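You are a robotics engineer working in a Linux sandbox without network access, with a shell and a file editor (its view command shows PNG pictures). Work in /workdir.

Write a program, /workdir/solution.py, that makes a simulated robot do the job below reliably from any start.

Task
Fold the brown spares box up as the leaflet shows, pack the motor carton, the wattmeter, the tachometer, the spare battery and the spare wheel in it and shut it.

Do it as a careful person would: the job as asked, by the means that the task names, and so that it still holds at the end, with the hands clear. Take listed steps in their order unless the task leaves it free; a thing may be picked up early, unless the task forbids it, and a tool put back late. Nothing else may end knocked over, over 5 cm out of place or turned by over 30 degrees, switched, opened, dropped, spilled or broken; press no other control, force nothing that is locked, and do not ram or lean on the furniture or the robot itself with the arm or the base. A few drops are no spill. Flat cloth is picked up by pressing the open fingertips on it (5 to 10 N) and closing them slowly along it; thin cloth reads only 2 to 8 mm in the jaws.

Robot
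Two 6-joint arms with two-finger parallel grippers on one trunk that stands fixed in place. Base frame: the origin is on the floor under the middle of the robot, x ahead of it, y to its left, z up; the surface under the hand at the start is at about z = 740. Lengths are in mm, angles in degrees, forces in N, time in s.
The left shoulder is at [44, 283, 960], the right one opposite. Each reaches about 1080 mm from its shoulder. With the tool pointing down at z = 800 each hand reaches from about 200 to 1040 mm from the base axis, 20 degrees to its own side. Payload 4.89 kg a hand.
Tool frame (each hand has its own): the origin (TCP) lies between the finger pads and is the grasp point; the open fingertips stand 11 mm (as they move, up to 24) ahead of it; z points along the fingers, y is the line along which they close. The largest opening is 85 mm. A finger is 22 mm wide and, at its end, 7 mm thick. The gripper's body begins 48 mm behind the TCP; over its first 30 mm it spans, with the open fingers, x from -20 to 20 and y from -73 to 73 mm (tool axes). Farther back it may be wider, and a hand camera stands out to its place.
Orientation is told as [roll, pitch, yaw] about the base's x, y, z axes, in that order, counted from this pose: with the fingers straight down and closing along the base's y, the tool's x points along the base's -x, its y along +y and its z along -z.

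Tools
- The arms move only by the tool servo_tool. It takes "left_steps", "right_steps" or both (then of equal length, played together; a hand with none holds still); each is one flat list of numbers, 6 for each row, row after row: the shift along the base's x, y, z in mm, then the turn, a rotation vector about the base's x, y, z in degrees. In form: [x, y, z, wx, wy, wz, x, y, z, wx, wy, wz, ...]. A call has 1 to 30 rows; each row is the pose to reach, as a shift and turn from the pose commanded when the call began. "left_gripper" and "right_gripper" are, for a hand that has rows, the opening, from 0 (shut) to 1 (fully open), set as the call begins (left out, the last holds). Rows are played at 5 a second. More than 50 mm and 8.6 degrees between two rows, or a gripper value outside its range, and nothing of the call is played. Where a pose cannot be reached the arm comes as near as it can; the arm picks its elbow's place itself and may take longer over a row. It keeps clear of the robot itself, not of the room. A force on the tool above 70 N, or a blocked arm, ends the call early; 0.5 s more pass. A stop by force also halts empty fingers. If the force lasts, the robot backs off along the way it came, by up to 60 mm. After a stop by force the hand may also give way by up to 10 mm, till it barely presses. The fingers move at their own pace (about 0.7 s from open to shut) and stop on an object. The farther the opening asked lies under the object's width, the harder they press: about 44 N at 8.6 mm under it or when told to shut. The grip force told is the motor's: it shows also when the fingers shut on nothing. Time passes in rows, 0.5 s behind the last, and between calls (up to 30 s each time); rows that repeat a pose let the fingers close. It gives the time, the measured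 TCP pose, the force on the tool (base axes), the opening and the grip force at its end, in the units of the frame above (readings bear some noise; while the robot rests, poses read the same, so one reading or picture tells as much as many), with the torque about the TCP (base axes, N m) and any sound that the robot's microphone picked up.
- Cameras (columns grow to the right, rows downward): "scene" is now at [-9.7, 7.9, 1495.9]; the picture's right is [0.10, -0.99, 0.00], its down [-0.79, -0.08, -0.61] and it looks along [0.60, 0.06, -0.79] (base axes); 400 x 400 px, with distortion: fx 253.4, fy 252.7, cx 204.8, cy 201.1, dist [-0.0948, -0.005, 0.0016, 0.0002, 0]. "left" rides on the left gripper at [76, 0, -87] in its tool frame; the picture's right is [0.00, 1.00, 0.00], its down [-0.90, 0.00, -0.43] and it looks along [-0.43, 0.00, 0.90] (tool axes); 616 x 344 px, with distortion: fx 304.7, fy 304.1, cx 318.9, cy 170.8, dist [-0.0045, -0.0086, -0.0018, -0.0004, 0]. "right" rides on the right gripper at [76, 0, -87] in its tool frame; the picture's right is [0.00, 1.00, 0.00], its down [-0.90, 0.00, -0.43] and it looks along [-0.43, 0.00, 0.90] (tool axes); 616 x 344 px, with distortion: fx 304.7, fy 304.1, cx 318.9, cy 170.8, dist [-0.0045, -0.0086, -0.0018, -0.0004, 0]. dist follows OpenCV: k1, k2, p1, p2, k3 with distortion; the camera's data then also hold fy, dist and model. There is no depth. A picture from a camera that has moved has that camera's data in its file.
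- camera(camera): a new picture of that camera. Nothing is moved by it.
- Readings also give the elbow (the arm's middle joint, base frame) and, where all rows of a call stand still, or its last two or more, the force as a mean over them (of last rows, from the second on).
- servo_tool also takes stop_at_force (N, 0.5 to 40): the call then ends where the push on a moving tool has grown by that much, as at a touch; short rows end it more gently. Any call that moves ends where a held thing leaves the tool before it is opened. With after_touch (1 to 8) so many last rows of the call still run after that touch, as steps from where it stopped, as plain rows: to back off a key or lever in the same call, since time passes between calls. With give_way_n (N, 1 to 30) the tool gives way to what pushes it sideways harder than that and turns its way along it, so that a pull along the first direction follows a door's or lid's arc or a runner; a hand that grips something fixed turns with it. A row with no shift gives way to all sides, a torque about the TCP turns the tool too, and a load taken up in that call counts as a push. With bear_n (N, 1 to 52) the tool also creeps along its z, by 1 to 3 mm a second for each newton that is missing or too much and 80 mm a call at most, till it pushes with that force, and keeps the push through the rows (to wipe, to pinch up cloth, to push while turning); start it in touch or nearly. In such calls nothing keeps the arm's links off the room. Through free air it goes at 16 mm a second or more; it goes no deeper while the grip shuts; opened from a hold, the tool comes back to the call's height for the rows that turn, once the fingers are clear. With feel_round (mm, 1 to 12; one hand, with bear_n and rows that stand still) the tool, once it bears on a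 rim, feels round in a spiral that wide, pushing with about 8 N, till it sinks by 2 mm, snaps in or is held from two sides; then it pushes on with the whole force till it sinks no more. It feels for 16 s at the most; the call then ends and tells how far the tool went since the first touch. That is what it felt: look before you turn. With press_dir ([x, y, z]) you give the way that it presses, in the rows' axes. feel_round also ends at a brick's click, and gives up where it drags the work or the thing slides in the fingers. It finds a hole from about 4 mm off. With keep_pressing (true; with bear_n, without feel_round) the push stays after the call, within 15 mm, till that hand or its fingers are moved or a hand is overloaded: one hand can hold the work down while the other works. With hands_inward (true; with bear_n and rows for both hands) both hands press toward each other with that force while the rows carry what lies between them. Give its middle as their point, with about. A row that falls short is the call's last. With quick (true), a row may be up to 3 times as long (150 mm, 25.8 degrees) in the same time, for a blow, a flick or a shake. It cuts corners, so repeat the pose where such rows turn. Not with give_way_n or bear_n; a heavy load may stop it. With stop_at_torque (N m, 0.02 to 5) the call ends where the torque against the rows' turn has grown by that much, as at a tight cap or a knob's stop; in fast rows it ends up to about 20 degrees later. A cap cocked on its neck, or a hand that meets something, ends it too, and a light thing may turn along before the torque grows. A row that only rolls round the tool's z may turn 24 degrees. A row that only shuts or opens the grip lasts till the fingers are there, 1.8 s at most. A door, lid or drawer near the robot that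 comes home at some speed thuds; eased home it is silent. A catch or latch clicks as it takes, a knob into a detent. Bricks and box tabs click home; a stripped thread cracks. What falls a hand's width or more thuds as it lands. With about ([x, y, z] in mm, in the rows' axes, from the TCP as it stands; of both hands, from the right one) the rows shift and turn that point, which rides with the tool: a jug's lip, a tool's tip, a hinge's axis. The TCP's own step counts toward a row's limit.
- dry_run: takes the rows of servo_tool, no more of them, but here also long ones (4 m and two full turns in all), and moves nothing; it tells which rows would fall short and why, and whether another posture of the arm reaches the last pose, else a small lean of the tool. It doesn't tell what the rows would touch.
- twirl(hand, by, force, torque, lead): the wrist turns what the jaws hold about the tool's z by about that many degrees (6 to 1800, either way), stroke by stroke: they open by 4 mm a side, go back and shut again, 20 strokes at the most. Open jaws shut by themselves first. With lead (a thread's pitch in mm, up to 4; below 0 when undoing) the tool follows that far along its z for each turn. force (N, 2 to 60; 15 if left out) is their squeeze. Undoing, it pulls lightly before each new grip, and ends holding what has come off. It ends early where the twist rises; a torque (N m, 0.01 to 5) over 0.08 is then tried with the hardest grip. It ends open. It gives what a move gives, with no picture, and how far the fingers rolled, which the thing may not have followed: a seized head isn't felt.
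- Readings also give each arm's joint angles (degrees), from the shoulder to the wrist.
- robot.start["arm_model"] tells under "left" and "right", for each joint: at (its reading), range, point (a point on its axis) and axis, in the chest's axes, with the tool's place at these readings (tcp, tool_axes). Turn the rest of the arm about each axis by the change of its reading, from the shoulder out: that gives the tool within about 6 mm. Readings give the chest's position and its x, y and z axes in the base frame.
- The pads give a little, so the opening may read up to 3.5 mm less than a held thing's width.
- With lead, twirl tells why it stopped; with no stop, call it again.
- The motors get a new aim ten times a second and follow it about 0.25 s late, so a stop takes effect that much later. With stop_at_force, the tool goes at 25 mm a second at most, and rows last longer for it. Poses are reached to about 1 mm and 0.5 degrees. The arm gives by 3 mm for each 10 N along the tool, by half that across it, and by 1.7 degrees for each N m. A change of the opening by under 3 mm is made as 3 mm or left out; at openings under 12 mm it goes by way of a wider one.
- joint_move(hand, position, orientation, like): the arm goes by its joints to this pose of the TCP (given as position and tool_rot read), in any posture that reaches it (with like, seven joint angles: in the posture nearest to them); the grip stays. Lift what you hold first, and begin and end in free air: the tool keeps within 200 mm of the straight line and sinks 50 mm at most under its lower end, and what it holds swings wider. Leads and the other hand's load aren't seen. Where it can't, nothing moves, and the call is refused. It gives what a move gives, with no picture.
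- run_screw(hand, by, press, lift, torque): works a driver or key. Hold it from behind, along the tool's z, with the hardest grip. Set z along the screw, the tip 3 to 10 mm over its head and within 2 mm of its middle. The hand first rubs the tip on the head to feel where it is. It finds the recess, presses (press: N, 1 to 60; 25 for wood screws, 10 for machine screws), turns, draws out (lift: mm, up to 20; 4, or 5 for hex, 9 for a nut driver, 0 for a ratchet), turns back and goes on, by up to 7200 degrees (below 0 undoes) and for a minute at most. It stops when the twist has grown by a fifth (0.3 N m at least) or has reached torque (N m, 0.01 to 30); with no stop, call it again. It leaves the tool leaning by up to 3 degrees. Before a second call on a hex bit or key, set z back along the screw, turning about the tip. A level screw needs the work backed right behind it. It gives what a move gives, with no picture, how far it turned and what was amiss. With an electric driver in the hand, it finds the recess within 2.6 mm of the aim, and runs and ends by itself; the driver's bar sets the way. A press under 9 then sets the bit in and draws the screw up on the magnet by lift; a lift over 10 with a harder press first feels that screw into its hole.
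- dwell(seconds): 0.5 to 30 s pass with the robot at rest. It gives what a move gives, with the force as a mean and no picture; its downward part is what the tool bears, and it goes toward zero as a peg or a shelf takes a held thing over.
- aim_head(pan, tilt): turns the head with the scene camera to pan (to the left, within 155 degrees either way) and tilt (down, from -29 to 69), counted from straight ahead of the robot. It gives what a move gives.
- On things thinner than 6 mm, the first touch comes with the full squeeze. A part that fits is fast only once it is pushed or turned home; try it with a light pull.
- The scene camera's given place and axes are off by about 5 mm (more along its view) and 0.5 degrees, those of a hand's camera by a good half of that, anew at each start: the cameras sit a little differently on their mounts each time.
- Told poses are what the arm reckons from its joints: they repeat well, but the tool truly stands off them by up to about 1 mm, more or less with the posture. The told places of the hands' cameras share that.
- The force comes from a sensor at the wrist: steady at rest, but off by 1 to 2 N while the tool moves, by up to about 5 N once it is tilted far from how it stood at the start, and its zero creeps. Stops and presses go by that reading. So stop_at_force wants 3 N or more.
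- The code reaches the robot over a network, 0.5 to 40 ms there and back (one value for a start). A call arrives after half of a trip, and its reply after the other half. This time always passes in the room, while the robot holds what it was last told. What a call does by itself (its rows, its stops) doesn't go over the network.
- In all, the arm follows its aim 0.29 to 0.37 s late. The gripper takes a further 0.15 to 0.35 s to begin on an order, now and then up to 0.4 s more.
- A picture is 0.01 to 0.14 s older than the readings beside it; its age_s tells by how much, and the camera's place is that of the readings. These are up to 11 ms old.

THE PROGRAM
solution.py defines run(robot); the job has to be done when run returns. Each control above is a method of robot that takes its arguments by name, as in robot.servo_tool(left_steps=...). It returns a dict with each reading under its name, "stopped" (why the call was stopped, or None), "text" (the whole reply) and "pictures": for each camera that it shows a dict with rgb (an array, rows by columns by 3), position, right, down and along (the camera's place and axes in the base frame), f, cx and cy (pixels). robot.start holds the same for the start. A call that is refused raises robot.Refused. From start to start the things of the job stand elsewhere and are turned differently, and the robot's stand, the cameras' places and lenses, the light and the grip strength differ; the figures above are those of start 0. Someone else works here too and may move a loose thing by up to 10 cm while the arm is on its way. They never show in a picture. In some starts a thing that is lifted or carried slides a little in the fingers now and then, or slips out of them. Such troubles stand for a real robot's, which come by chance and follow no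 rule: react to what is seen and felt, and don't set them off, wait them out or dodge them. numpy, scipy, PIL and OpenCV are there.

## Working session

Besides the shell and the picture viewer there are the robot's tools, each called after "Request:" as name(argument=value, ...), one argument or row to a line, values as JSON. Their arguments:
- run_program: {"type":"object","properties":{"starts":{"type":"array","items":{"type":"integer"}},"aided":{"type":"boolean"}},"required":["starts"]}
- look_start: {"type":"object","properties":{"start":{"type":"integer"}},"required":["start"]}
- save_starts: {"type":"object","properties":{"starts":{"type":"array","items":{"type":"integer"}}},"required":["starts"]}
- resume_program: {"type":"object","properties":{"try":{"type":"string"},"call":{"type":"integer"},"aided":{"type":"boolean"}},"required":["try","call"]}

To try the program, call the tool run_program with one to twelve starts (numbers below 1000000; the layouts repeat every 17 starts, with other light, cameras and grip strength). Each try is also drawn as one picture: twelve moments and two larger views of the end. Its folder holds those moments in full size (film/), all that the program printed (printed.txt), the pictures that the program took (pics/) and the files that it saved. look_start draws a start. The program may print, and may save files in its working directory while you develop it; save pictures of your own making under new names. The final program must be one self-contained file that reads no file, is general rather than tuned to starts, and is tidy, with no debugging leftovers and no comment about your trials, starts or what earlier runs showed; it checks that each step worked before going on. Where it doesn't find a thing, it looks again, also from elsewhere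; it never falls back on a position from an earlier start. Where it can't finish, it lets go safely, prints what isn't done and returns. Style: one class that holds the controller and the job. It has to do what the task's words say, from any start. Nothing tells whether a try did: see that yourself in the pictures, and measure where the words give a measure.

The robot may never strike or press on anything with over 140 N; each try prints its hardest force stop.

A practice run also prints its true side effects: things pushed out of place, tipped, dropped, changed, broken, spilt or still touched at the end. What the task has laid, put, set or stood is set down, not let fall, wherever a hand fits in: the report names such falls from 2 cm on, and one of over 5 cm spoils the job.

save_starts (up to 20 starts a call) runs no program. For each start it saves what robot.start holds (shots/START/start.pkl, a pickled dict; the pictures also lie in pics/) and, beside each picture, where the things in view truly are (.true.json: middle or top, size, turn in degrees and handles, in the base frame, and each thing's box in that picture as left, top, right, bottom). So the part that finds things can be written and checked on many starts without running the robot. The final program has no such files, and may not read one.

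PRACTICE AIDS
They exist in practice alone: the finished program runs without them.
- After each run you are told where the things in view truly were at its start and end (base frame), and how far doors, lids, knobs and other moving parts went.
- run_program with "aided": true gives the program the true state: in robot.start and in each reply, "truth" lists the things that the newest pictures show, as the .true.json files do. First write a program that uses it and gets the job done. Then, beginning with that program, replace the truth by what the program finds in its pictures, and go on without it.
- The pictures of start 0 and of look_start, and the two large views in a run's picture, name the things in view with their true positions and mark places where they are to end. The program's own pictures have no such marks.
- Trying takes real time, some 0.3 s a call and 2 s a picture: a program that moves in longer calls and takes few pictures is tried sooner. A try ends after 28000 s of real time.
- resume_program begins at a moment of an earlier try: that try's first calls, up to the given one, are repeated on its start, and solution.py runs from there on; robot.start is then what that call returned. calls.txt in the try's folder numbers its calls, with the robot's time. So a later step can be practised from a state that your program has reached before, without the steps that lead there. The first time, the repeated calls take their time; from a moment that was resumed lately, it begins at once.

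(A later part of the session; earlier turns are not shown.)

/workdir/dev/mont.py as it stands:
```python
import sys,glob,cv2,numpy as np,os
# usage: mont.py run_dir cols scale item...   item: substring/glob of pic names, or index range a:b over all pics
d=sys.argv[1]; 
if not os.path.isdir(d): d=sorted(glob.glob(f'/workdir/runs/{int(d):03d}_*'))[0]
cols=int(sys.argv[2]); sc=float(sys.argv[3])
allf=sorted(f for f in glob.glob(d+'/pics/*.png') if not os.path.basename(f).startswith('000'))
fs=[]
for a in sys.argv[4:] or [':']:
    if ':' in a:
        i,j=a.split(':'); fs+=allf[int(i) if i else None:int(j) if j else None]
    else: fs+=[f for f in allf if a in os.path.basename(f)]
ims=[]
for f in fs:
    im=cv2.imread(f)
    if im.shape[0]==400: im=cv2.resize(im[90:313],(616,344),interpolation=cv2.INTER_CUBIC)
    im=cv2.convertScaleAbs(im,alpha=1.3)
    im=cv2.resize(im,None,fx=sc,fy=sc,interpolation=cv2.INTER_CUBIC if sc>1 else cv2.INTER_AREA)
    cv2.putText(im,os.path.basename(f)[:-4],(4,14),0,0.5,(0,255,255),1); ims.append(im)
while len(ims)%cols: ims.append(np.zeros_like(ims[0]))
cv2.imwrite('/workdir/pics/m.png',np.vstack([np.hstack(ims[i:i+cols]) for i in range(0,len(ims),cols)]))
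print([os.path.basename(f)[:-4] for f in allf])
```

Request:
run_program(
  starts=[0,4,14,16,13,7],
  aided=true,
)

```text
start 0: the program ran to its end; ended at 41 s after 27 calls; force stops 0; side effects: none; picture: runs/038_start0/film.png
truly, at the start (base frame, mm): brown spares box middle [604.0, -151.0, 756.0], turned -174.0 degrees; motor carton middle [732.0, 239.0, 766.0], turned -90.0 degrees; brown spares box inside top [605.0, -153.0, 758.0], turned -174.0 degrees; wattmeter middle [642.0, 240.0, 765.0], turned -90.0 degrees; tachometer middle [552.0, 240.0, 765.0], turned -90.0 degrees; spare battery middle [807.0, 161.0, 766.0], turned -4.0 degrees; spare wheel middle [561.0, 142.0, 763.0], turned -90.0 degrees; brown spares box back wall middle [618.0, -274.0, 756.0], turned to -0.0 degrees (shut 90.0, open 0.0); packing board middle [634.0, -155.0, 747.0], turned -90.0 degrees; brown spares box right side middle [487.0, -164.0, 756.0], turned to 0.0 degrees (shut 90.0, open 0.0); brown spares box right back ear middle [500.0, -286.0, 756.0], turned to 0.0 degrees (shut 90.0, open 0.0); brown spares box left side middle [722.0, -138.0, 756.0], turned to 0.0 degrees (shut 90.0, open 0.0); brown spares box left back ear middle [735.0, -260.0, 756.0], turned to 0.0 degrees (shut 90.0, open 0.0); brown spares box lid middle [631.0, -391.0, 756.0], turned to 0.0 degrees (shut 90.0, open 0.0); brown spares box front wall middle [591.0, -29.0, 756.0], turned to -0.0 degrees (shut 90.0, open 0.0); brown spares box right lid wing middle [524.0, -407.0, 756.0], turned to 0.0 degrees (shut 90.0, open 0.0)
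truly, at the end (base frame, mm): brown spares box middle [604.0, -151.0, 756.0], turned -174.0 degrees; motor carton middle [732.0, 239.0, 766.0], turned -90.0 degrees; brown spares box inside top [605.0, -153.0, 758.0], turned -174.0 degrees; wattmeter middle [642.0, 240.0, 765.0], turned -90.0 degrees; tachometer middle [552.0, 240.0, 765.0], turned -90.0 degrees; spare battery middle [807.0, 161.0, 766.0], turned -4.0 degrees; spare wheel middle [561.0, 142.0, 763.0], turned -90.0 degrees; brown spares box inner wall middle [584.0, 30.0, 756.0], turned to 0.0 degrees (shut 90.0, open 0.0); brown spares box wall top middle [588.0, 1.0, 756.0], turned to -0.0 degrees (shut 90.0, open 0.0); brown spares box front wall middle [591.0, -29.0, 756.0], turned to -0.0 degrees (shut 90.0, open 0.0); brown spares box left front ear middle [708.0, -17.0, 756.0], turned to -0.0 degrees (shut 90.0, open 0.0); brown spares box right front ear middle [474.0, -43.0, 756.0], turned to -0.0 degrees (shut 90.0, open 0.0); brown spares box lid flap middle [643.0, -504.0, 756.0], turned to 0.0 degrees (shut 90.0, open 0.0); brown spares box right lid wing middle [524.0, -407.0, 756.0], turned to 0.0 degrees (shut 90.0, open 0.0); brown spares box lid middle [631.0, -391.0, 756.0], turned to 0.0 degrees (shut 90.0, open 0.0); brown spares box left lid wing middle [738.0, -383.0, 756.0], turned to 0.0 degrees (shut 90.0, open 0.0)
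truly, parts that move: brown spares box back wall turns from 90 (shut) to 0 (open) degrees: -0 at the start, -0 to -0 on the way, -0 at the end; brown spares box right side turns from 90 (shut) to 0 (open) degrees: 0 at the start, 0 to 0 on the way, 0 at the end; brown spares box right back ear turns from 90 (shut) to 0 (open) degrees: 0 at the start, 0 to 0 on the way, 0 at the end; brown spares box left side turns from 90 (shut) to 0 (open) degrees: 0 at the start, 0 to 0 on the way, 0 at the end; brown spares box left back ear turns from 90 (shut) to 0 (open) degrees: 0 at the start, 0 to 0 on the way, 0 at the end; brown spares box lid turns from 90 (shut) to 0 (open) degrees: 0 at the start, 0 to 0 on the way, 0 at the end; brown spares box front wall turns from 90 (shut) to 0 (open) degrees: -0 at the start, -0 to -0 on the way, -0 at the end; brown spares box right lid wing turns from 90 (shut) to 0 (open) degrees: 0 at the start, 0 to 0 on the way, 0 at the end
  look  n=4 ([604.0, -151.0, 756.0], -174.0, 0) BW=-0 IW=0 LBE=0 L=0 RBE=0 RLW=0 RS=0 WT=-0
  look  n=6 ([604.0, -151.0, 756.0], -174.0, 0) BW=-0 IW=0 LBE=0 LLW=0 L=0 LF=0 RBE=0 RLW=0 WT=-0
  look  n=8 ([604.0, -151.0, 756.0], -174.0, 0) BW=-0 IW=0 LBE=0 L=0 RBE=0 RLW=0 RS=0 WT=-0
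  look  n=10 ([604.0, -151.0, 756.0], -174.0, 0) BW=-0 FW=-0 IW=0 LFE=-0 LS=0 RFE=-0 RS=0 WT=-0
  look  n=12 ([604.0, -151.0, 756.0], -174.0, 0) FW=-0 IW=0 LFE=-0 LS=0 RBE=0 RFE=-0 RS=0 WT=-0
  look  n=14 ([604.0, -151.0, 756.0], -174.0, 0) BW=-0 IW=0 LBE=0 LLW=0 L=0 LF=0 RBE=0 RLW=0 RS=0
  look  n=17 ([604.0, -151.0, 756.0], -174.0, 0) FW=-0 IW=0 LFE=-0 LS=0 LF=0 RFE=-0 RS=0 WT=-0
  look  n=19 ([604.0, -151.0, 756.0], -174.0, 0) FW=-0 IW=0 LFE=-0 LS=0 LF=0 RFE=-0 RS=0 WT=-0
  look  n=21 ([604.0, -151.0, 756.0], -174.0, 0) FW=-0 IW=0 LFE=-0 LLW=0 L=0 LF=0 RFE=-0 RLW=0 WT=-0
  look  n=23 ([604.0, -151.0, 756.0], -174.0, 0) FW=-0 IW=0 LFE=-0 LS=0 L=0 LF=0 RFE=-0 RLW=0 WT=-0
  look  n=25 ([604.0, -151.0, 756.0], -174.0, 0) FW=-0 IW=0 LFE=-0 LS=0 LF=0 RFE=-0 RLW=0 WT=-0
  look  n=27 ([604.0, -151.0, 756.0], -174.0, 0) FW=-0 IW=0 LFE=-0 LLW=0 L=0 LF=0 RFE=-0 RLW=0 WT=-0
  look  n=28 ([604.0, -151.0, 756.0], -174.0, 0) FW=-0 IW=0 LFE=-0 LLW=0 L=0 LF=0 RFE=-0 RLW=0 WT=-0

start 4: the program ran to its end; ended at 41 s after 27 calls; force stops 0; side effects: none; picture: runs/038_start4/film.png
truly, at the start (base frame, mm): brown spares box middle [696.0, -43.0, 756.0], turned -180.0 degrees; motor carton middle [783.0, 311.0, 766.0], turned -90.0 degrees; brown spares box inside top [696.0, -45.0, 758.0], turned -180.0 degrees; wattmeter middle [693.0, 310.0, 765.0], turned -90.0 degrees; tachometer middle [603.0, 309.0, 765.0], turned -90.0 degrees; spare battery middle [871.0, 191.0, 761.0], turned 80.0 degrees; spare wheel middle [614.0, 211.0, 763.0], turned -90.0 degrees; brown spares box right back ear middle [579.0, -167.0, 756.0], turned to 0.0 degrees (shut 90.0, open 0.0); brown spares box right side middle [577.0, -44.0, 756.0], turned to 0.0 degrees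 (shut 90.0, open 0.0); brown spares box right lid wing middle [590.0, -289.0, 756.0], turned to 0.0 degrees (shut 90.0, open 0.0); brown spares box back wall middle [697.0, -167.0, 756.0], turned to -0.0 degrees (shut 90.0, open 0.0); packing board middle [691.0, -85.0, 747.0], turned -90.0 degrees; brown spares box lid middle [698.0, -285.0, 756.0], turned to 0.0 degrees (shut 90.0, open 0.0); brown spares box right front ear middle [577.0, 78.0, 756.0], turned to -0.0 degrees (shut 90.0, open 0.0); brown spares box front wall middle [695.0, 80.0, 756.0], turned to -0.0 degrees (shut 90.0, open 0.0); brown spares box left back ear middle [815.0, -165.0, 756.0], turned to 0.0 degrees (shut 90.0, open 0.0)
truly, at the end (base frame, mm): brown spares box middle [696.0, -43.0, 756.0], turned -180.0 degrees; motor carton middle [783.0, 311.0, 766.0], turned -90.0 degrees; brown spares box inside top [696.0, -45.0, 758.0], turned -180.0 degrees; wattmeter middle [693.0, 310.0, 765.0], turned -90.0 degrees; tachometer middle [603.0, 309.0, 765.0], turned -90.0 degrees; spare battery middle [871.0, 191.0, 761.0], turned 80.0 degrees; spare wheel middle [614.0, 211.0, 763.0], turned -90.0 degrees; brown spares box inner wall middle [694.0, 139.0, 756.0], turned to 0.0 degrees (shut 90.0, open 0.0); brown spares box wall top middle [694.0, 110.0, 756.0], turned to 0.0 degrees (shut 90.0, open 0.0); brown spares box front wall middle [695.0, 80.0, 756.0], turned to -0.0 degrees (shut 90.0, open 0.0); brown spares box left front ear middle [813.0, 80.0, 756.0], turned to -0.0 degrees (shut 90.0, open 0.0); brown spares box right front ear middle [577.0, 78.0, 756.0], turned to -0.0 degrees (shut 90.0, open 0.0); brown spares box lid flap middle [698.0, -398.0, 756.0], turned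 to 0.0 degrees (shut 90.0, open 0.0); brown spares box right lid wing middle [590.0, -289.0, 756.0], turned to 0.0 degrees (shut 90.0, open 0.0); brown spares box lid middle [698.0, -285.0, 756.0], turned to 0.0 degrees (shut 90.0, open 0.0); brown spares box left lid wing middle [805.0, -287.0, 756.0], turned to 0.0 degrees (shut 90.0, open 0.0)
truly, parts that move: brown spares box right back ear turns from 90 (shut) to 0 (open) degrees: 0 at the start, 0 to 0 on the way, 0 at the end; brown spares box right side turns from 90 (shut) to 0 (open) degrees: 0 at the start, 0 to 0 on the way, 0 at the end; brown spares box right lid wing turns from 90 (shut) to 0 (open) degrees: 0 at the start, 0 to 0 on the way, 0 at the end; brown spares box back wall turns from 90 (shut) to 0 (open) degrees: -0 at the start, -0 to -0 on the way, -0 at the end; brown spares box lid turns from 90 (shut) to 0 (open) degrees: 0 at the start, 0 to 0 on the way, 0 at the end; brown spares box right front ear turns from 90 (shut) to 0 (open) degrees: -0 at the start, -0 to -0 on the way, -0 at the end; brown spares box front wall turns from 90 (shut) to 0 (open) degrees: -0 at the start, -0 to -0 on the way, -0 at the end; brown spares box left back ear turns from 90 (shut) to 0 (open) degrees: 0 at the start, 0 to 0 on the way, 0 at the end
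  look  n=4 ([696.0, -43.0, 756.0], -180.0, 0) BW=-0 IW=0 LBE=0 L=0 RBE=0 RLW=0 RS=0 WT=0
  look  n=6 ([696.0, -43.0, 756.0], -180.0, 0) BW=-0 IW=0 LBE=0 LLW=0 L=0 LF=0 RBE=0 RLW=0
  look  n=8 ([696.0, -43.0, 756.0], -180.0, 0) BW=-0 IW=0 LBE=0 L=0 RBE=0 RLW=0 RS=0 WT=0
  look  n=10 ([696.0, -43.0, 756.0], -180.0, 0) BW=-0 FW=-0 IW=0 LFE=-0 LS=0 RFE=-0 RS=0 WT=0
  look  n=12 ([696.0, -43.0, 756.0], -180.0, 0) FW=-0 IW=0 LFE=-0 LS=0 RBE=0 RFE=-0 RS=0 WT=0
  look  n=14 ([696.0, -43.0, 756.0], -180.0, 0) BW=-0 LBE=0 LLW=0 L=0 LF=0 RBE=0 RLW=0 RS=0
  look  n=17 ([696.0, -43.0, 756.0], -180.0, 0) FW=-0 IW=0 LFE=-0 LS=0 LF=0 RFE=-0 RS=0 WT=0
  look  n=19 ([696.0, -43.0, 756.0], -180.0, 0) FW=-0 IW=0 LFE=-0 LS=0 LF=0 RFE=-0 RS=0 WT=0
  look  n=21 ([696.0, -43.0, 756.0], -180.0, 0) FW=-0 IW=0 LFE=-0 LLW=0 L=0 LF=0 RFE=-0 RLW=0 WT=0
  look  n=23 ([696.0, -43.0, 756.0], -180.0, 0) FW=-0 IW=0 LFE=-0 LS=0 L=0 LF=0 RFE=-0 RLW=0 WT=0
  look  n=25 ([696.0, -43.0, 756.0], -180.0, 0) FW=-0 IW=0 LFE=-0 LS=0 L=0 LF=0 RFE=-0 RLW=0 WT=0
  look  n=27 ([696.0, -43.0, 756.0], -180.0, 0) FW=-0 IW=0 LFE=-0 LLW=0 L=0 LF=0 RFE=-0 RLW=0 WT=0
  look  n=28 ([696.0, -43.0, 756.0], -180.0, 0) FW=-0 IW=0 LFE=-0 LLW=0 L=0 LF=0 RFE=-0 RLW=0 WT=0

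start 14: the program ran to its end; ended at 43 s after 27 calls; force stops 0; side effects: none; picture: runs/038_start14/film.png
truly, at the start (base frame, mm): brown spares box middle [628.0, -81.0, 756.0], turned -180.0 degrees; motor carton middle [716.0, 273.0, 766.0], turned -90.0 degrees; brown spares box inside top [628.0, -83.0, 758.0], turned -180.0 degrees; wattmeter middle [626.0, 272.0, 765.0], turned -90.0 degrees; tachometer middle [536.0, 272.0, 765.0], turned -90.0 degrees; spare battery middle [820.0, 174.0, 757.0], turned 91.0 degrees; spare wheel middle [546.0, 174.0, 763.0], turned -90.0 degrees; brown spares box back wall middle [628.0, -204.0, 756.0], turned to -0.0 degrees (shut 90.0, open 0.0); brown spares box left back ear middle [746.0, -203.0, 756.0], turned to 0.0 degrees (shut 90.0, open 0.0); packing board middle [623.0, -123.0, 747.0], turned -90.0 degrees; brown spares box left side middle [746.0, -80.0, 756.0], turned to 0.0 degrees (shut 90.0, open 0.0); brown spares box lid middle [629.0, -322.0, 756.0], turned to 0.0 degrees (shut 90.0, open 0.0); brown spares box right back ear middle [510.0, -204.0, 756.0], turned to 0.0 degrees (shut 90.0, open 0.0); brown spares box left lid wing middle [737.0, -325.0, 756.0], turned to 0.0 degrees (shut 90.0, open 0.0); brown spares box right side middle [510.0, -82.0, 756.0], turned to 0.0 degrees (shut 90.0, open 0.0); spares box leaflet middle [937.0, -146.0, 873.0], turned -93.0 degrees
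truly, at the end (base frame, mm): brown spares box middle [628.0, -81.0, 756.0], turned -180.0 degrees; motor carton middle [716.0, 273.0, 766.0], turned -90.0 degrees; brown spares box inside top [628.0, -83.0, 758.0], turned -180.0 degrees; wattmeter middle [626.0, 272.0, 765.0], turned -90.0 degrees; tachometer middle [536.0, 272.0, 765.0], turned -90.0 degrees; spare battery middle [820.0, 174.0, 757.0], turned 91.0 degrees; spare wheel middle [546.0, 174.0, 763.0], turned -90.0 degrees; brown spares box inner wall middle [627.0, 102.0, 756.0], turned to 0.0 degrees (shut 90.0, open 0.0); brown spares box wall top middle [627.0, 72.0, 756.0], turned to 0.0 degrees (shut 90.0, open 0.0); brown spares box front wall middle [627.0, 42.0, 756.0], turned to -0.0 degrees (shut 90.0, open 0.0); brown spares box left front ear middle [745.0, 42.0, 756.0], turned to -0.0 degrees (shut 90.0, open 0.0); brown spares box right front ear middle [509.0, 41.0, 756.0], turned to -0.0 degrees (shut 90.0, open 0.0); brown spares box lid flap middle [630.0, -436.0, 756.0], turned to 0.0 degrees (shut 90.0, open 0.0); brown spares box right lid wing middle [521.0, -326.0, 756.0], turned to 0.0 degrees (shut 90.0, open 0.0); brown spares box lid middle [629.0, -322.0, 756.0], turned to 0.0 degrees (shut 90.0, open 0.0); brown spares box left lid wing middle [737.0, -325.0, 756.0], turned to 0.0 degrees (shut 90.0, open 0.0)
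truly, parts that move: brown spares box back wall turns from 90 (shut) to 0 (open) degrees: -0 at the start, -0 to -0 on the way, -0 at the end; brown spares box left back ear turns from 90 (shut) to 0 (open) degrees: 0 at the start, 0 to 0 on the way, 0 at the end; brown spares box left side turns from 90 (shut) to 0 (open) degrees: 0 at the start, 0 to 0 on the way, 0 at the end; brown spares box lid turns from 90 (shut) to 0 (open) degrees: 0 at the start, 0 to 0 on the way, 0 at the end; brown spares box right back ear turns from 90 (shut) to 0 (open) degrees: 0 at the start, 0 to 0 on the way, 0 at the end; brown spares box left lid wing turns from 90 (shut) to 0 (open) degrees: 0 at the start, 0 to 0 on the way, 0 at the end; brown spares box right side turns from 90 (shut) to 0 (open) degrees: 0 at the start, 0 to 0 on the way, 0 at the end; brown spares box inner wall turns from 90 (shut) to 0 (open) degrees: 0 at the start, 0 to 0 on the way, 0 at the end
  look  n=4 ([628.0, -81.0, 756.0], -180.0, 0) BW=-0 IW=0 LBE=0 L=0 RBE=0 RLW=0 RS=0 WT=0
  look  n=6 ([628.0, -81.0, 756.0], -180.0, 0) BW=-0 IW=0 LBE=0 LLW=0 L=0 LF=0 RBE=0 RLW=0
  look  n=8 ([628.0, -81.0, 756.0], -180.0, 0) BW=-0 IW=0 LBE=0 L=0 RBE=0 RLW=0 RS=0 WT=0
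  look  n=10 ([628.0, -81.0, 756.0], -180.0, 0) BW=-0 FW=-0 IW=0 LFE=-0 LS=0 RFE=-0 RS=0 WT=0
  look  n=12 ([628.0, -81.0, 756.0], -180.0, 0) FW=-0 IW=0 LFE=-0 LS=0 RBE=0 RFE=-0 RS=0 WT=0
  look  n=14 ([628.0, -81.0, 756.0], -180.0, 0) BW=-0 LBE=0 LLW=0 L=0 LF=0 RBE=0 RLW=0 RS=0
  look  n=17 ([628.0, -81.0, 756.0], -180.0, 0) FW=-0 IW=0 LFE=-0 LS=0 LF=0 RFE=-0 RS=0 WT=0
  look  n=19 ([628.0, -81.0, 756.0], -180.0, 0) FW=-0 IW=0 LFE=-0 LS=0 LF=0 RFE=-0 RS=0 WT=0
  look  n=21 ([628.0, -81.0, 756.0], -180.0, 0) FW=-0 IW=0 LFE=-0 LLW=0 L=0 LF=0 RFE=-0 RLW=0 WT=0
  look  n=23 ([628.0, -81.0, 756.0], -180.0, 0) FW=-0 IW=0 LFE=-0 LS=0 L=0 LF=0 RFE=-0 RLW=0 WT=0
  look  n=25 ([628.0, -81.0, 756.0], -180.0, 0) FW=-0 IW=0 LFE=-0 LS=0 L=0 LF=0 RFE=-0 RLW=0 WT=0
  look  n=27 ([628.0, -81.0, 756.0], -180.0, 0) FW=-0 IW=0 LFE=-0 LLW=0 L=0 LF=0 RFE=-0 RLW=0 WT=0
  look  n=28 ([628.0, -81.0, 756.0], -180.0, 0) FW=-0 IW=0 LFE=-0 LLW=0 L=0 LF=0 RFE=-0 RLW=0 WT=0

start 16: the program ran to its end; ended at 39 s after 25 calls; force stops 0; side effects: none; picture: runs/038_start16/film.png
truly, at the start (base frame, mm): brown spares box middle [470.0, -579.0, 756.0], turned 135.0 degrees; motor carton middle [783.0, -392.0, 766.0], turned -135.0 degrees; brown spares box inside top [468.0, -580.0, 758.0], turned 135.0 degrees; wattmeter middle [719.0, -329.0, 765.0], turned -135.0 degrees; tachometer middle [655.0, -265.0, 765.0], turned -135.0 degrees; spare battery middle [721.0, -535.0, 766.0], turned 131.0 degrees; spare wheel middle [593.0, -342.0, 763.0], turned -135.0 degrees; brown spares box back wall middle [383.0, -666.0, 756.0], turned to -0.0 degrees (shut 90.0, open 0.0); brown spares box right side middle [386.0, -495.0, 756.0], turned to 0.0 degrees (shut 90.0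, open 0.0); brown spares box right back ear middle [300.0, -582.0, 756.0], turned to 0.0 degrees (shut 90.0, open 0.0); packing board middle [437.0, -605.0, 747.0], turned -135.0 degrees; brown spares box left side middle [553.0, -662.0, 756.0], turned to 0.0 degrees (shut 90.0, open 0.0); brown spares box left back ear middle [467.0, -749.0, 756.0], turned to 0.0 degrees (shut 90.0, open 0.0); brown spares box lid middle [299.0, -750.0, 756.0], turned to 0.0 degrees (shut 90.0, open 0.0); brown spares box front wall middle [557.0, -492.0, 756.0], turned to -0.0 degrees (shut 90.0, open 0.0); brown spares box right front ear middle [473.0, -409.0, 756.0], turned to -0.0 degrees (shut 90.0, open 0.0)
truly, at the end (base frame, mm): brown spares box middle [470.0, -579.0, 756.0], turned 135.0 degrees; motor carton middle [783.0, -392.0, 766.0], turned -135.0 degrees; wattmeter middle [719.0, -329.0, 765.0], turned -135.0 degrees; tachometer middle [655.0, -265.0, 765.0], turned -135.0 degrees; spare battery middle [721.0, -535.0, 766.0], turned 131.0 degrees; spare wheel middle [593.0, -342.0, 763.0], turned -135.0 degrees; brown spares box inner wall middle [599.0, -450.0, 756.0], turned to 0.0 degrees (shut 90.0, open 0.0); brown spares box wall top middle [578.0, -470.0, 756.0], turned to -0.0 degrees (shut 90.0, open 0.0); brown spares box front wall middle [557.0, -492.0, 756.0], turned to -0.0 degrees (shut 90.0, open 0.0); brown spares box left front ear middle [640.0, -575.0, 756.0], turned to -0.0 degrees (shut 90.0, open 0.0); brown spares box right front ear middle [473.0, -409.0, 756.0], turned to -0.0 degrees (shut 90.0, open 0.0); brown spares box right side middle [386.0, -495.0, 756.0], turned to 0.0 degrees (shut 90.0, open 0.0); packing board middle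 [437.0, -605.0, 747.0], turned -135.0 degrees
truly, parts that move: brown spares box back wall turns from 90 (shut) to 0 (open) degrees: -0 at the start, -0 to -0 on the way, -0 at the end; brown spares box right side turns from 90 (shut) to 0 (open) degrees: 0 at the start, 0 to 0 on the way, 0 at the end; brown spares box right back ear turns from 90 (shut) to 0 (open) degrees: 0 at the start, 0 to 0 on the way, 0 at the end; brown spares box left side turns from 90 (shut) to 0 (open) degrees: 0 at the start, 0 to 0 on the way, 0 at the end; brown spares box left back ear turns from 90 (shut) to 0 (open) degrees: 0 at the start, 0 to 0 on the way, 0 at the end; brown spares box lid turns from 90 (shut) to 0 (open) degrees: 0 at the start, 0 to 0 on the way, 0 at the end; brown spares box front wall turns from 90 (shut) to 0 (open) degrees: -0 at the start, -0 to -0 on the way, -0 at the end; brown spares box right front ear turns from 90 (shut) to 0 (open) degrees: -0 at the start, -0 to -0 on the way, -0 at the end
  look  n=3 ([470.0, -579.0, 756.0], 135.0, 0) BW=-0 LBE=0 LS=0 L=0 RBE=0 RFE=-0 RLW=0 RS=0
  look  n=5 ([470.0, -579.0, 756.0], 135.0, 0) BW=-0 LBE=0 LLW=0 L=0 LF=0 RBE=0 RLW=0 RS=0
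  look  n=7 ([470.0, -579.0, 756.0], 135.0, 0) BW=-0 LBE=0 LS=0 L=0 RBE=0 RFE=-0 RLW=0 RS=0
  look  n=9 ([470.0, -579.0, 756.0], 135.0, 0) BW=-0 FW=-0 IW=0 LFE=-0 LS=0 RFE=-0 RS=0 WT=-0
  look  n=11 ([470.0, -579.0, 756.0], 135.0, 0) FW=-0 IW=0 LFE=-0 LS=0 RBE=0 RFE=-0 RS=0 WT=-0
  look  n=13 ([470.0, -579.0, 756.0], 135.0, 0) BW=-0 LBE=0 LLW=0 L=0 LF=0 RBE=0 RLW=0 RS=0
  look  n=15 ([470.0, -579.0, 756.0], 135.0, 0) BW=-0 FW=-0 IW=0 LFE=-0 LS=0 RFE=-0 RS=0 WT=-0
  look  n=17 ([470.0, -579.0, 756.0], 135.0, 0) BW=-0 FW=-0 IW=0 LFE=-0 LS=0 RFE=-0 RS=0 WT=-0
  look  n=19 ([470.0, -579.0, 756.0], 135.0, 0) FW=-0 IW=0 LFE=-0 LS=0 RFE=-0 RS=0 WT=-0
  look  n=21 ([470.0, -579.0, 756.0], 135.0, 0) FW=-0 IW=0 LFE=-0 LS=0 RFE=-0 RS=0 WT=-0
  look  n=23 ([470.0, -579.0, 756.0], 135.0, 0) FW=-0 IW=0 LFE=-0 LS=0 RFE=-0 RS=0 WT=-0
  look  n=25 ([470.0, -579.0, 756.0], 135.0, 0) FW=-0 IW=0 LFE=-0 LS=0 RFE=-0 RS=0 WT=-0
  look  n=26 ([470.0, -579.0, 756.0], 135.0, 0) FW=-0 IW=0 LFE=-0 RFE=-0 RS=0 WT=-0

start 13: the program ran to its end; ended at 43 s after 27 calls; force stops 0; side effects: none; picture: runs/038_start13/film.png
truly, at the start (base frame, mm): brown spares box middle [784.0, -20.0, 756.0], turned -179.0 degrees; motor carton middle [866.0, 336.0, 766.0], turned -89.0 degrees; brown spares box inside top [784.0, -21.0, 758.0], turned -179.0 degrees; wattmeter middle [776.0, 334.0, 765.0], turned -89.0 degrees; tachometer middle [686.0, 332.0, 765.0], turned -89.0 degrees; spare battery middle [930.0, 244.0, 766.0], turned -76.0 degrees; spare wheel middle [698.0, 234.0, 763.0], turned -89.0 degrees; brown spares box right back ear middle [669.0, -145.0, 756.0], turned to 0.0 degrees (shut 90.0, open 0.0); brown spares box right side middle [666.0, -22.0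, 756.0], turned to 0.0 degrees (shut 90.0, open 0.0); brown spares box right lid wing middle [682.0, -267.0, 756.0], turned to 0.0 degrees (shut 90.0, open 0.0); brown spares box right front ear middle [663.0, 100.0, 756.0], turned to -0.0 degrees (shut 90.0, open 0.0); brown spares box back wall middle [787.0, -143.0, 756.0], turned to -0.0 degrees (shut 90.0, open 0.0); packing board middle [780.0, -61.0, 747.0], turned -89.0 degrees; brown spares box lid middle [789.0, -261.0, 756.0], turned to 0.0 degrees (shut 90.0, open 0.0); brown spares box front wall middle [781.0, 104.0, 756.0], turned to -0.0 degrees (shut 90.0, open 0.0); brown spares box wall top middle [781.0, 134.0, 756.0], turned to -0.0 degrees (shut 90.0, open 0.0)
truly, at the end (base frame, mm): brown spares box middle [784.0, -20.0, 756.0], turned -179.0 degrees; motor carton middle [866.0, 336.0, 766.0], turned -89.0 degrees; brown spares box inside top [784.0, -21.0, 758.0], turned -179.0 degrees; wattmeter middle [776.0, 334.0, 765.0], turned -89.0 degrees; tachometer middle [686.0, 332.0, 765.0], turned -89.0 degrees; spare battery middle [930.0, 244.0, 766.0], turned -76.0 degrees; spare wheel middle [698.0, 234.0, 763.0], turned -89.0 degrees; brown spares box inner wall middle [780.0, 163.0, 756.0], turned to 0.0 degrees (shut 90.0, open 0.0); brown spares box wall top middle [781.0, 134.0, 756.0], turned to -0.0 degrees (shut 90.0, open 0.0); brown spares box front wall middle [781.0, 104.0, 756.0], turned to -0.0 degrees (shut 90.0, open 0.0); brown spares box left front ear middle [899.0, 106.0, 756.0], turned to -0.0 degrees (shut 90.0, open 0.0); brown spares box right front ear middle [663.0, 100.0, 756.0], turned to -0.0 degrees (shut 90.0, open 0.0); brown spares box lid flap middle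 [792.0, -374.0, 756.0], turned to 0.0 degrees (shut 90.0, open 0.0); brown spares box right lid wing middle [682.0, -267.0, 756.0], turned to 0.0 degrees (shut 90.0, open 0.0); brown spares box lid middle [789.0, -261.0, 756.0], turned to 0.0 degrees (shut 90.0, open 0.0); brown spares box left lid wing middle [897.0, -262.0, 756.0], turned to 0.0 degrees (shut 90.0, open 0.0)
truly, parts that move: brown spares box right back ear turns from 90 (shut) to 0 (open) degrees: 0 at the start, 0 to 0 on the way, 0 at the end; brown spares box right side turns from 90 (shut) to 0 (open) degrees: 0 at the start, 0 to 0 on the way, 0 at the end; brown spares box right lid wing turns from 90 (shut) to 0 (open) degrees: 0 at the start, 0 to 0 on the way, 0 at the end; brown spares box right front ear turns from 90 (shut) to 0 (open) degrees: -0 at the start, -0 to -0 on the way, -0 at the end; brown spares box back wall turns from 90 (shut) to 0 (open) degrees: -0 at the start, -0 to -0 on the way, -0 at the end; brown spares box lid turns from 90 (shut) to 0 (open) degrees: 0 at the start, 0 to 0 on the way, 0 at the end; brown spares box front wall turns from 90 (shut) to 0 (open) degrees: -0 at the start, -0 to -0 on the way, -0 at the end; brown spares box wall top turns from 90 (shut) to 0 (open) degrees: -0 at the start, -0 to -0 on the way, -0 at the end
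  look  n=4 ([784.0, -20.0, 756.0], -179.0, 0) BW=-0 IW=0 LBE=0 L=0 RBE=0 RLW=0 RS=0 WT=-0
  look  n=6 ([784.0, -20.0, 756.0], -179.0, 0) BW=-0 IW=0 LBE=0 LLW=0 L=0 LF=0 RBE=0 RLW=0
  look  n=8 ([784.0, -20.0, 756.0], -179.0, 0) BW=-0 IW=0 LBE=0 L=0 RBE=0 RLW=0 RS=0 WT=-0
  look  n=10 ([784.0, -20.0, 756.0], -179.0, 0) BW=-0 FW=-0 IW=0 LFE=-0 LS=0 RBE=0 RFE=-0 RS=0
  look  n=12 ([784.0, -20.0, 756.0], -179.0, 0) FW=-0 IW=0 LFE=-0 LS=0 RBE=0 RFE=-0 RS=0 WT=-0
  look  n=14 ([784.0, -20.0, 756.0], -179.0, 0) BW=-0 LBE=0 LLW=0 L=0 LF=0 RBE=0 RLW=0 RS=0
  look  n=17 ([784.0, -20.0, 756.0], -179.0, 0) FW=-0 IW=0 LFE=-0 LS=0 LF=0 RFE=-0 RS=0 WT=-0
  look  n=19 ([784.0, -20.0, 756.0], -179.0, 0) FW=-0 IW=0 LFE=-0 LS=0 LF=0 RFE=-0 RS=0 WT=-0
  look  n=21 ([784.0, -20.0, 756.0], -179.0, 0) FW=-0 IW=0 LFE=-0 LLW=0 L=0 LF=0 RFE=-0 RLW=0 WT=-0
  look  n=23 ([784.0, -20.0, 756.0], -179.0, 0) FW=-0 IW=0 LFE=-0 LS=0 L=0 LF=0 RFE=-0 RLW=0 WT=-0
  look  n=25 ([784.0, -20.0, 756.0], -179.0, 0) FW=-0 IW=0 LFE=-0 LS=0 L=0 LF=0 RFE=-0 RLW=0 WT=-0
  look  n=27 ([784.0, -20.0, 756.0], -179.0, 0) FW=-0 IW=0 LFE=-0 LLW=0 L=0 LF=0 RFE=-0 RLW=0 WT=-0
  look  n=28 ([784.0, -20.0, 756.0], -179.0, 0) FW=-0 IW=0 LFE=-0 LLW=0 L=0 LF=0 RFE=-0 RLW=0 WT=-0

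start 7: the program ran to its end; ended at 42 s after 27 calls; force stops 0; side effects: none; picture: runs/038_start7/film.png
truly, at the start (base frame, mm): brown spares box middle [743.0, -117.0, 756.0], turned -180.0 degrees; motor carton middle [832.0, 236.0, 766.0], turned -90.0 degrees; brown spares box inside top [743.0, -119.0, 758.0], turned -180.0 degrees; wattmeter middle [742.0, 236.0, 765.0], turned -90.0 degrees; tachometer middle [652.0, 236.0, 765.0], turned -90.0 degrees; spare battery middle [805.0, 141.0, 766.0], turned 0.0 degrees; spare wheel middle [662.0, 138.0, 763.0], turned -90.0 degrees; brown spares box right side middle [625.0, -117.0, 756.0], turned to 0.0 degrees (shut 90.0, open 0.0); brown spares box right front ear middle [625.0, 5.0, 756.0], turned to -0.0 degrees (shut 90.0, open 0.0); brown spares box right back ear middle [625.0, -240.0, 756.0], turned to 0.0 degrees (shut 90.0, open 0.0); packing board middle [738.0, -159.0, 747.0], turned -90.0 degrees; brown spares box front wall middle [743.0, 6.0, 756.0], turned to -0.0 degrees (shut 90.0, open 0.0); brown spares box wall top middle [743.0, 36.0, 756.0], turned to -0.0 degrees (shut 90.0, open 0.0); brown spares box back wall middle [743.0, -240.0, 756.0], turned to -0.0 degrees (shut 90.0, open 0.0); brown spares box inner wall middle [743.0, 66.0, 756.0], turned to 0.0 degrees (shut 90.0, open 0.0); brown spares box left side middle [861.0, -117.0, 756.0], turned to 0.0 degrees (shut 90.0, open 0.0)
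truly, at the end (base frame, mm): brown spares box middle [743.0, -117.0, 756.0], turned -180.0 degrees; motor carton middle [832.0, 236.0, 766.0], turned -90.0 degrees; brown spares box inside top [743.0, -119.0, 758.0], turned -180.0 degrees; wattmeter middle [742.0, 236.0, 765.0], turned -90.0 degrees; tachometer middle [652.0, 236.0, 765.0], turned -90.0 degrees; spare battery middle [805.0, 141.0, 766.0], turned 0.0 degrees; spare wheel middle [662.0, 138.0, 763.0], turned -90.0 degrees; brown spares box inner wall middle [743.0, 66.0, 756.0], turned to 0.0 degrees (shut 90.0, open 0.0); brown spares box wall top middle [743.0, 36.0, 756.0], turned to -0.0 degrees (shut 90.0, open 0.0); brown spares box front wall middle [743.0, 6.0, 756.0], turned to -0.0 degrees (shut 90.0, open 0.0); brown spares box left front ear middle [861.0, 6.0, 756.0], turned to -0.0 degrees (shut 90.0, open 0.0); brown spares box right front ear middle [625.0, 5.0, 756.0], turned to -0.0 degrees (shut 90.0, open 0.0); brown spares box lid flap middle [743.0, -472.0, 756.0], turned to 0.0 degrees (shut 90.0, open 0.0); brown spares box right lid wing middle [635.0, -362.0, 756.0], turned to 0.0 degrees (shut 90.0, open 0.0); brown spares box lid middle [743.0, -358.0, 756.0], turned to 0.0 degrees (shut 90.0, open 0.0); brown spares box left lid wing middle [851.0, -362.0, 756.0], turned to 0.0 degrees (shut 90.0, open 0.0)
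truly, parts that move: brown spares box right side turns from 90 (shut) to 0 (open) degrees: 0 at the start, 0 to 0 on the way, 0 at the end; brown spares box right front ear turns from 90 (shut) to 0 (open) degrees: -0 at the start, -0 to -0 on the way, -0 at the end; brown spares box right back ear turns from 90 (shut) to 0 (open) degrees: 0 at the start, 0 to 0 on the way, 0 at the end; brown spares box front wall turns from 90 (shut) to 0 (open) degrees: -0 at the start, -0 to -0 on the way, -0 at the end; brown spares box wall top turns from 90 (shut) to 0 (open) degrees: -0 at the start, -0 to -0 on the way, -0 at the end; brown spares box back wall turns from 90 (shut) to 0 (open) degrees: -0 at the start, -0 to -0 on the way, -0 at the end; brown spares box inner wall turns from 90 (shut) to 0 (open) degrees: 0 at the start, 0 to 0 on the way, 0 at the end; brown spares box left side turns from 90 (shut) to 0 (open) degrees: 0 at the start, 0 to 0 on the way, 0 at the end
  look  n=4 ([743.0, -117.0, 756.0], -180.0, 0) BW=-0 IW=0 LBE=0 L=0 RBE=0 RLW=0 RS=0 WT=-0
  look  n=6 ([743.0, -117.0, 756.0], -180.0, 0) BW=-0 IW=0 LBE=0 LLW=0 L=0 LF=0 RBE=0 RLW=0
  look  n=8 ([743.0, -117.0, 756.0], -180.0, 0) BW=-0 IW=0 LBE=0 L=0 RBE=0 RLW=0 RS=0 WT=-0
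  look  n=10 ([743.0, -117.0, 756.0], -180.0, 0) BW=-0 FW=-0 IW=0 LFE=-0 LS=0 RFE=-0 RS=0 WT=-0
  look  n=12 ([743.0, -117.0, 756.0], -180.0, 0) FW=-0 IW=0 LFE=-0 LS=0 RBE=0 RFE=-0 RS=0 WT=-0
  look  n=14 ([743.0, -117.0, 756.0], -180.0, 0) BW=-0 LBE=0 LLW=0 L=0 LF=0 RBE=0 RLW=0 RS=0
  look  n=17 ([743.0, -117.0, 756.0], -180.0, 0) FW=-0 IW=0 LFE=-0 LS=0 LF=0 RFE=-0 RS=0 WT=-0
  look  n=19 ([743.0, -117.0, 756.0], -180.0, 0) FW=-0 IW=0 LFE=-0 LS=0 LF=0 RFE=-0 RS=0 WT=-0
  look  n=21 ([743.0, -117.0, 756.0], -180.0, 0) FW=-0 IW=0 LFE=-0 LLW=0 L=0 LF=0 RFE=-0 RLW=0 WT=-0
  look  n=23 ([743.0, -117.0, 756.0], -180.0, 0) FW=-0 IW=0 LFE=-0 LS=0 L=0 LF=0 RFE=-0 RLW=0 WT=-0
  look  n=25 ([743.0, -117.0, 756.0], -180.0, 0) FW=-0 IW=0 LFE=-0 LS=0 L=0 LF=0 RFE=-0 RLW=0 WT=-0
  look  n=27 ([743.0, -117.0, 756.0], -180.0, 0) FW=-0 IW=0 LFE=-0 LLW=0 L=0 LF=0 RFE=-0 RLW=0 WT=-0
  look  n=28 ([743.0, -117.0, 756.0], -180.0, 0) FW=-0 IW=0 LFE=-0 LLW=0 L=0 LF=0 RFE=-0 RLW=0 WT=-0
```

```bash
cd /workdir; ls runs | tail -6; ls runs/038_start0/pics | head -50 | tr '\n' ' '; python3 dev/mont.py 40 3 0.8 :12
```

```text
038_start0
038_start13
038_start14
038_start16
038_start4
038_start7
000_left.json 000_left.png 000_right.json 000_right.png 000_scene.json 000_scene.png 003_right.json 003_right.png 006_right.json 006_right.png 008_right.json 008_right.png 011_right.json 011_right.png 013_right.json 013_right.png 016_right.json 016_right.png 019_left.json 019_left.png 022_left.json 022_left.png 024_left.json 024_left.png 027_left.json 027_left.png 029_left.json 029_left.png 032_left.json 032_left.png 033_scene.json 033_scene.png Traceback (most recent call last):
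  File "/workdir/dev/mont.py", line 4, in <module>
    if not os.path.isdir(d): d=sorted(glob.glob(f'/workdir/runs/{int(d):03d}_*'))[0]
                               ~~~~~~~~~~~~~~~~~~~~~~~~~~~~~~~~~~~~~~~~~~~~~~~~~~^^^
IndexError: list index out of range
```

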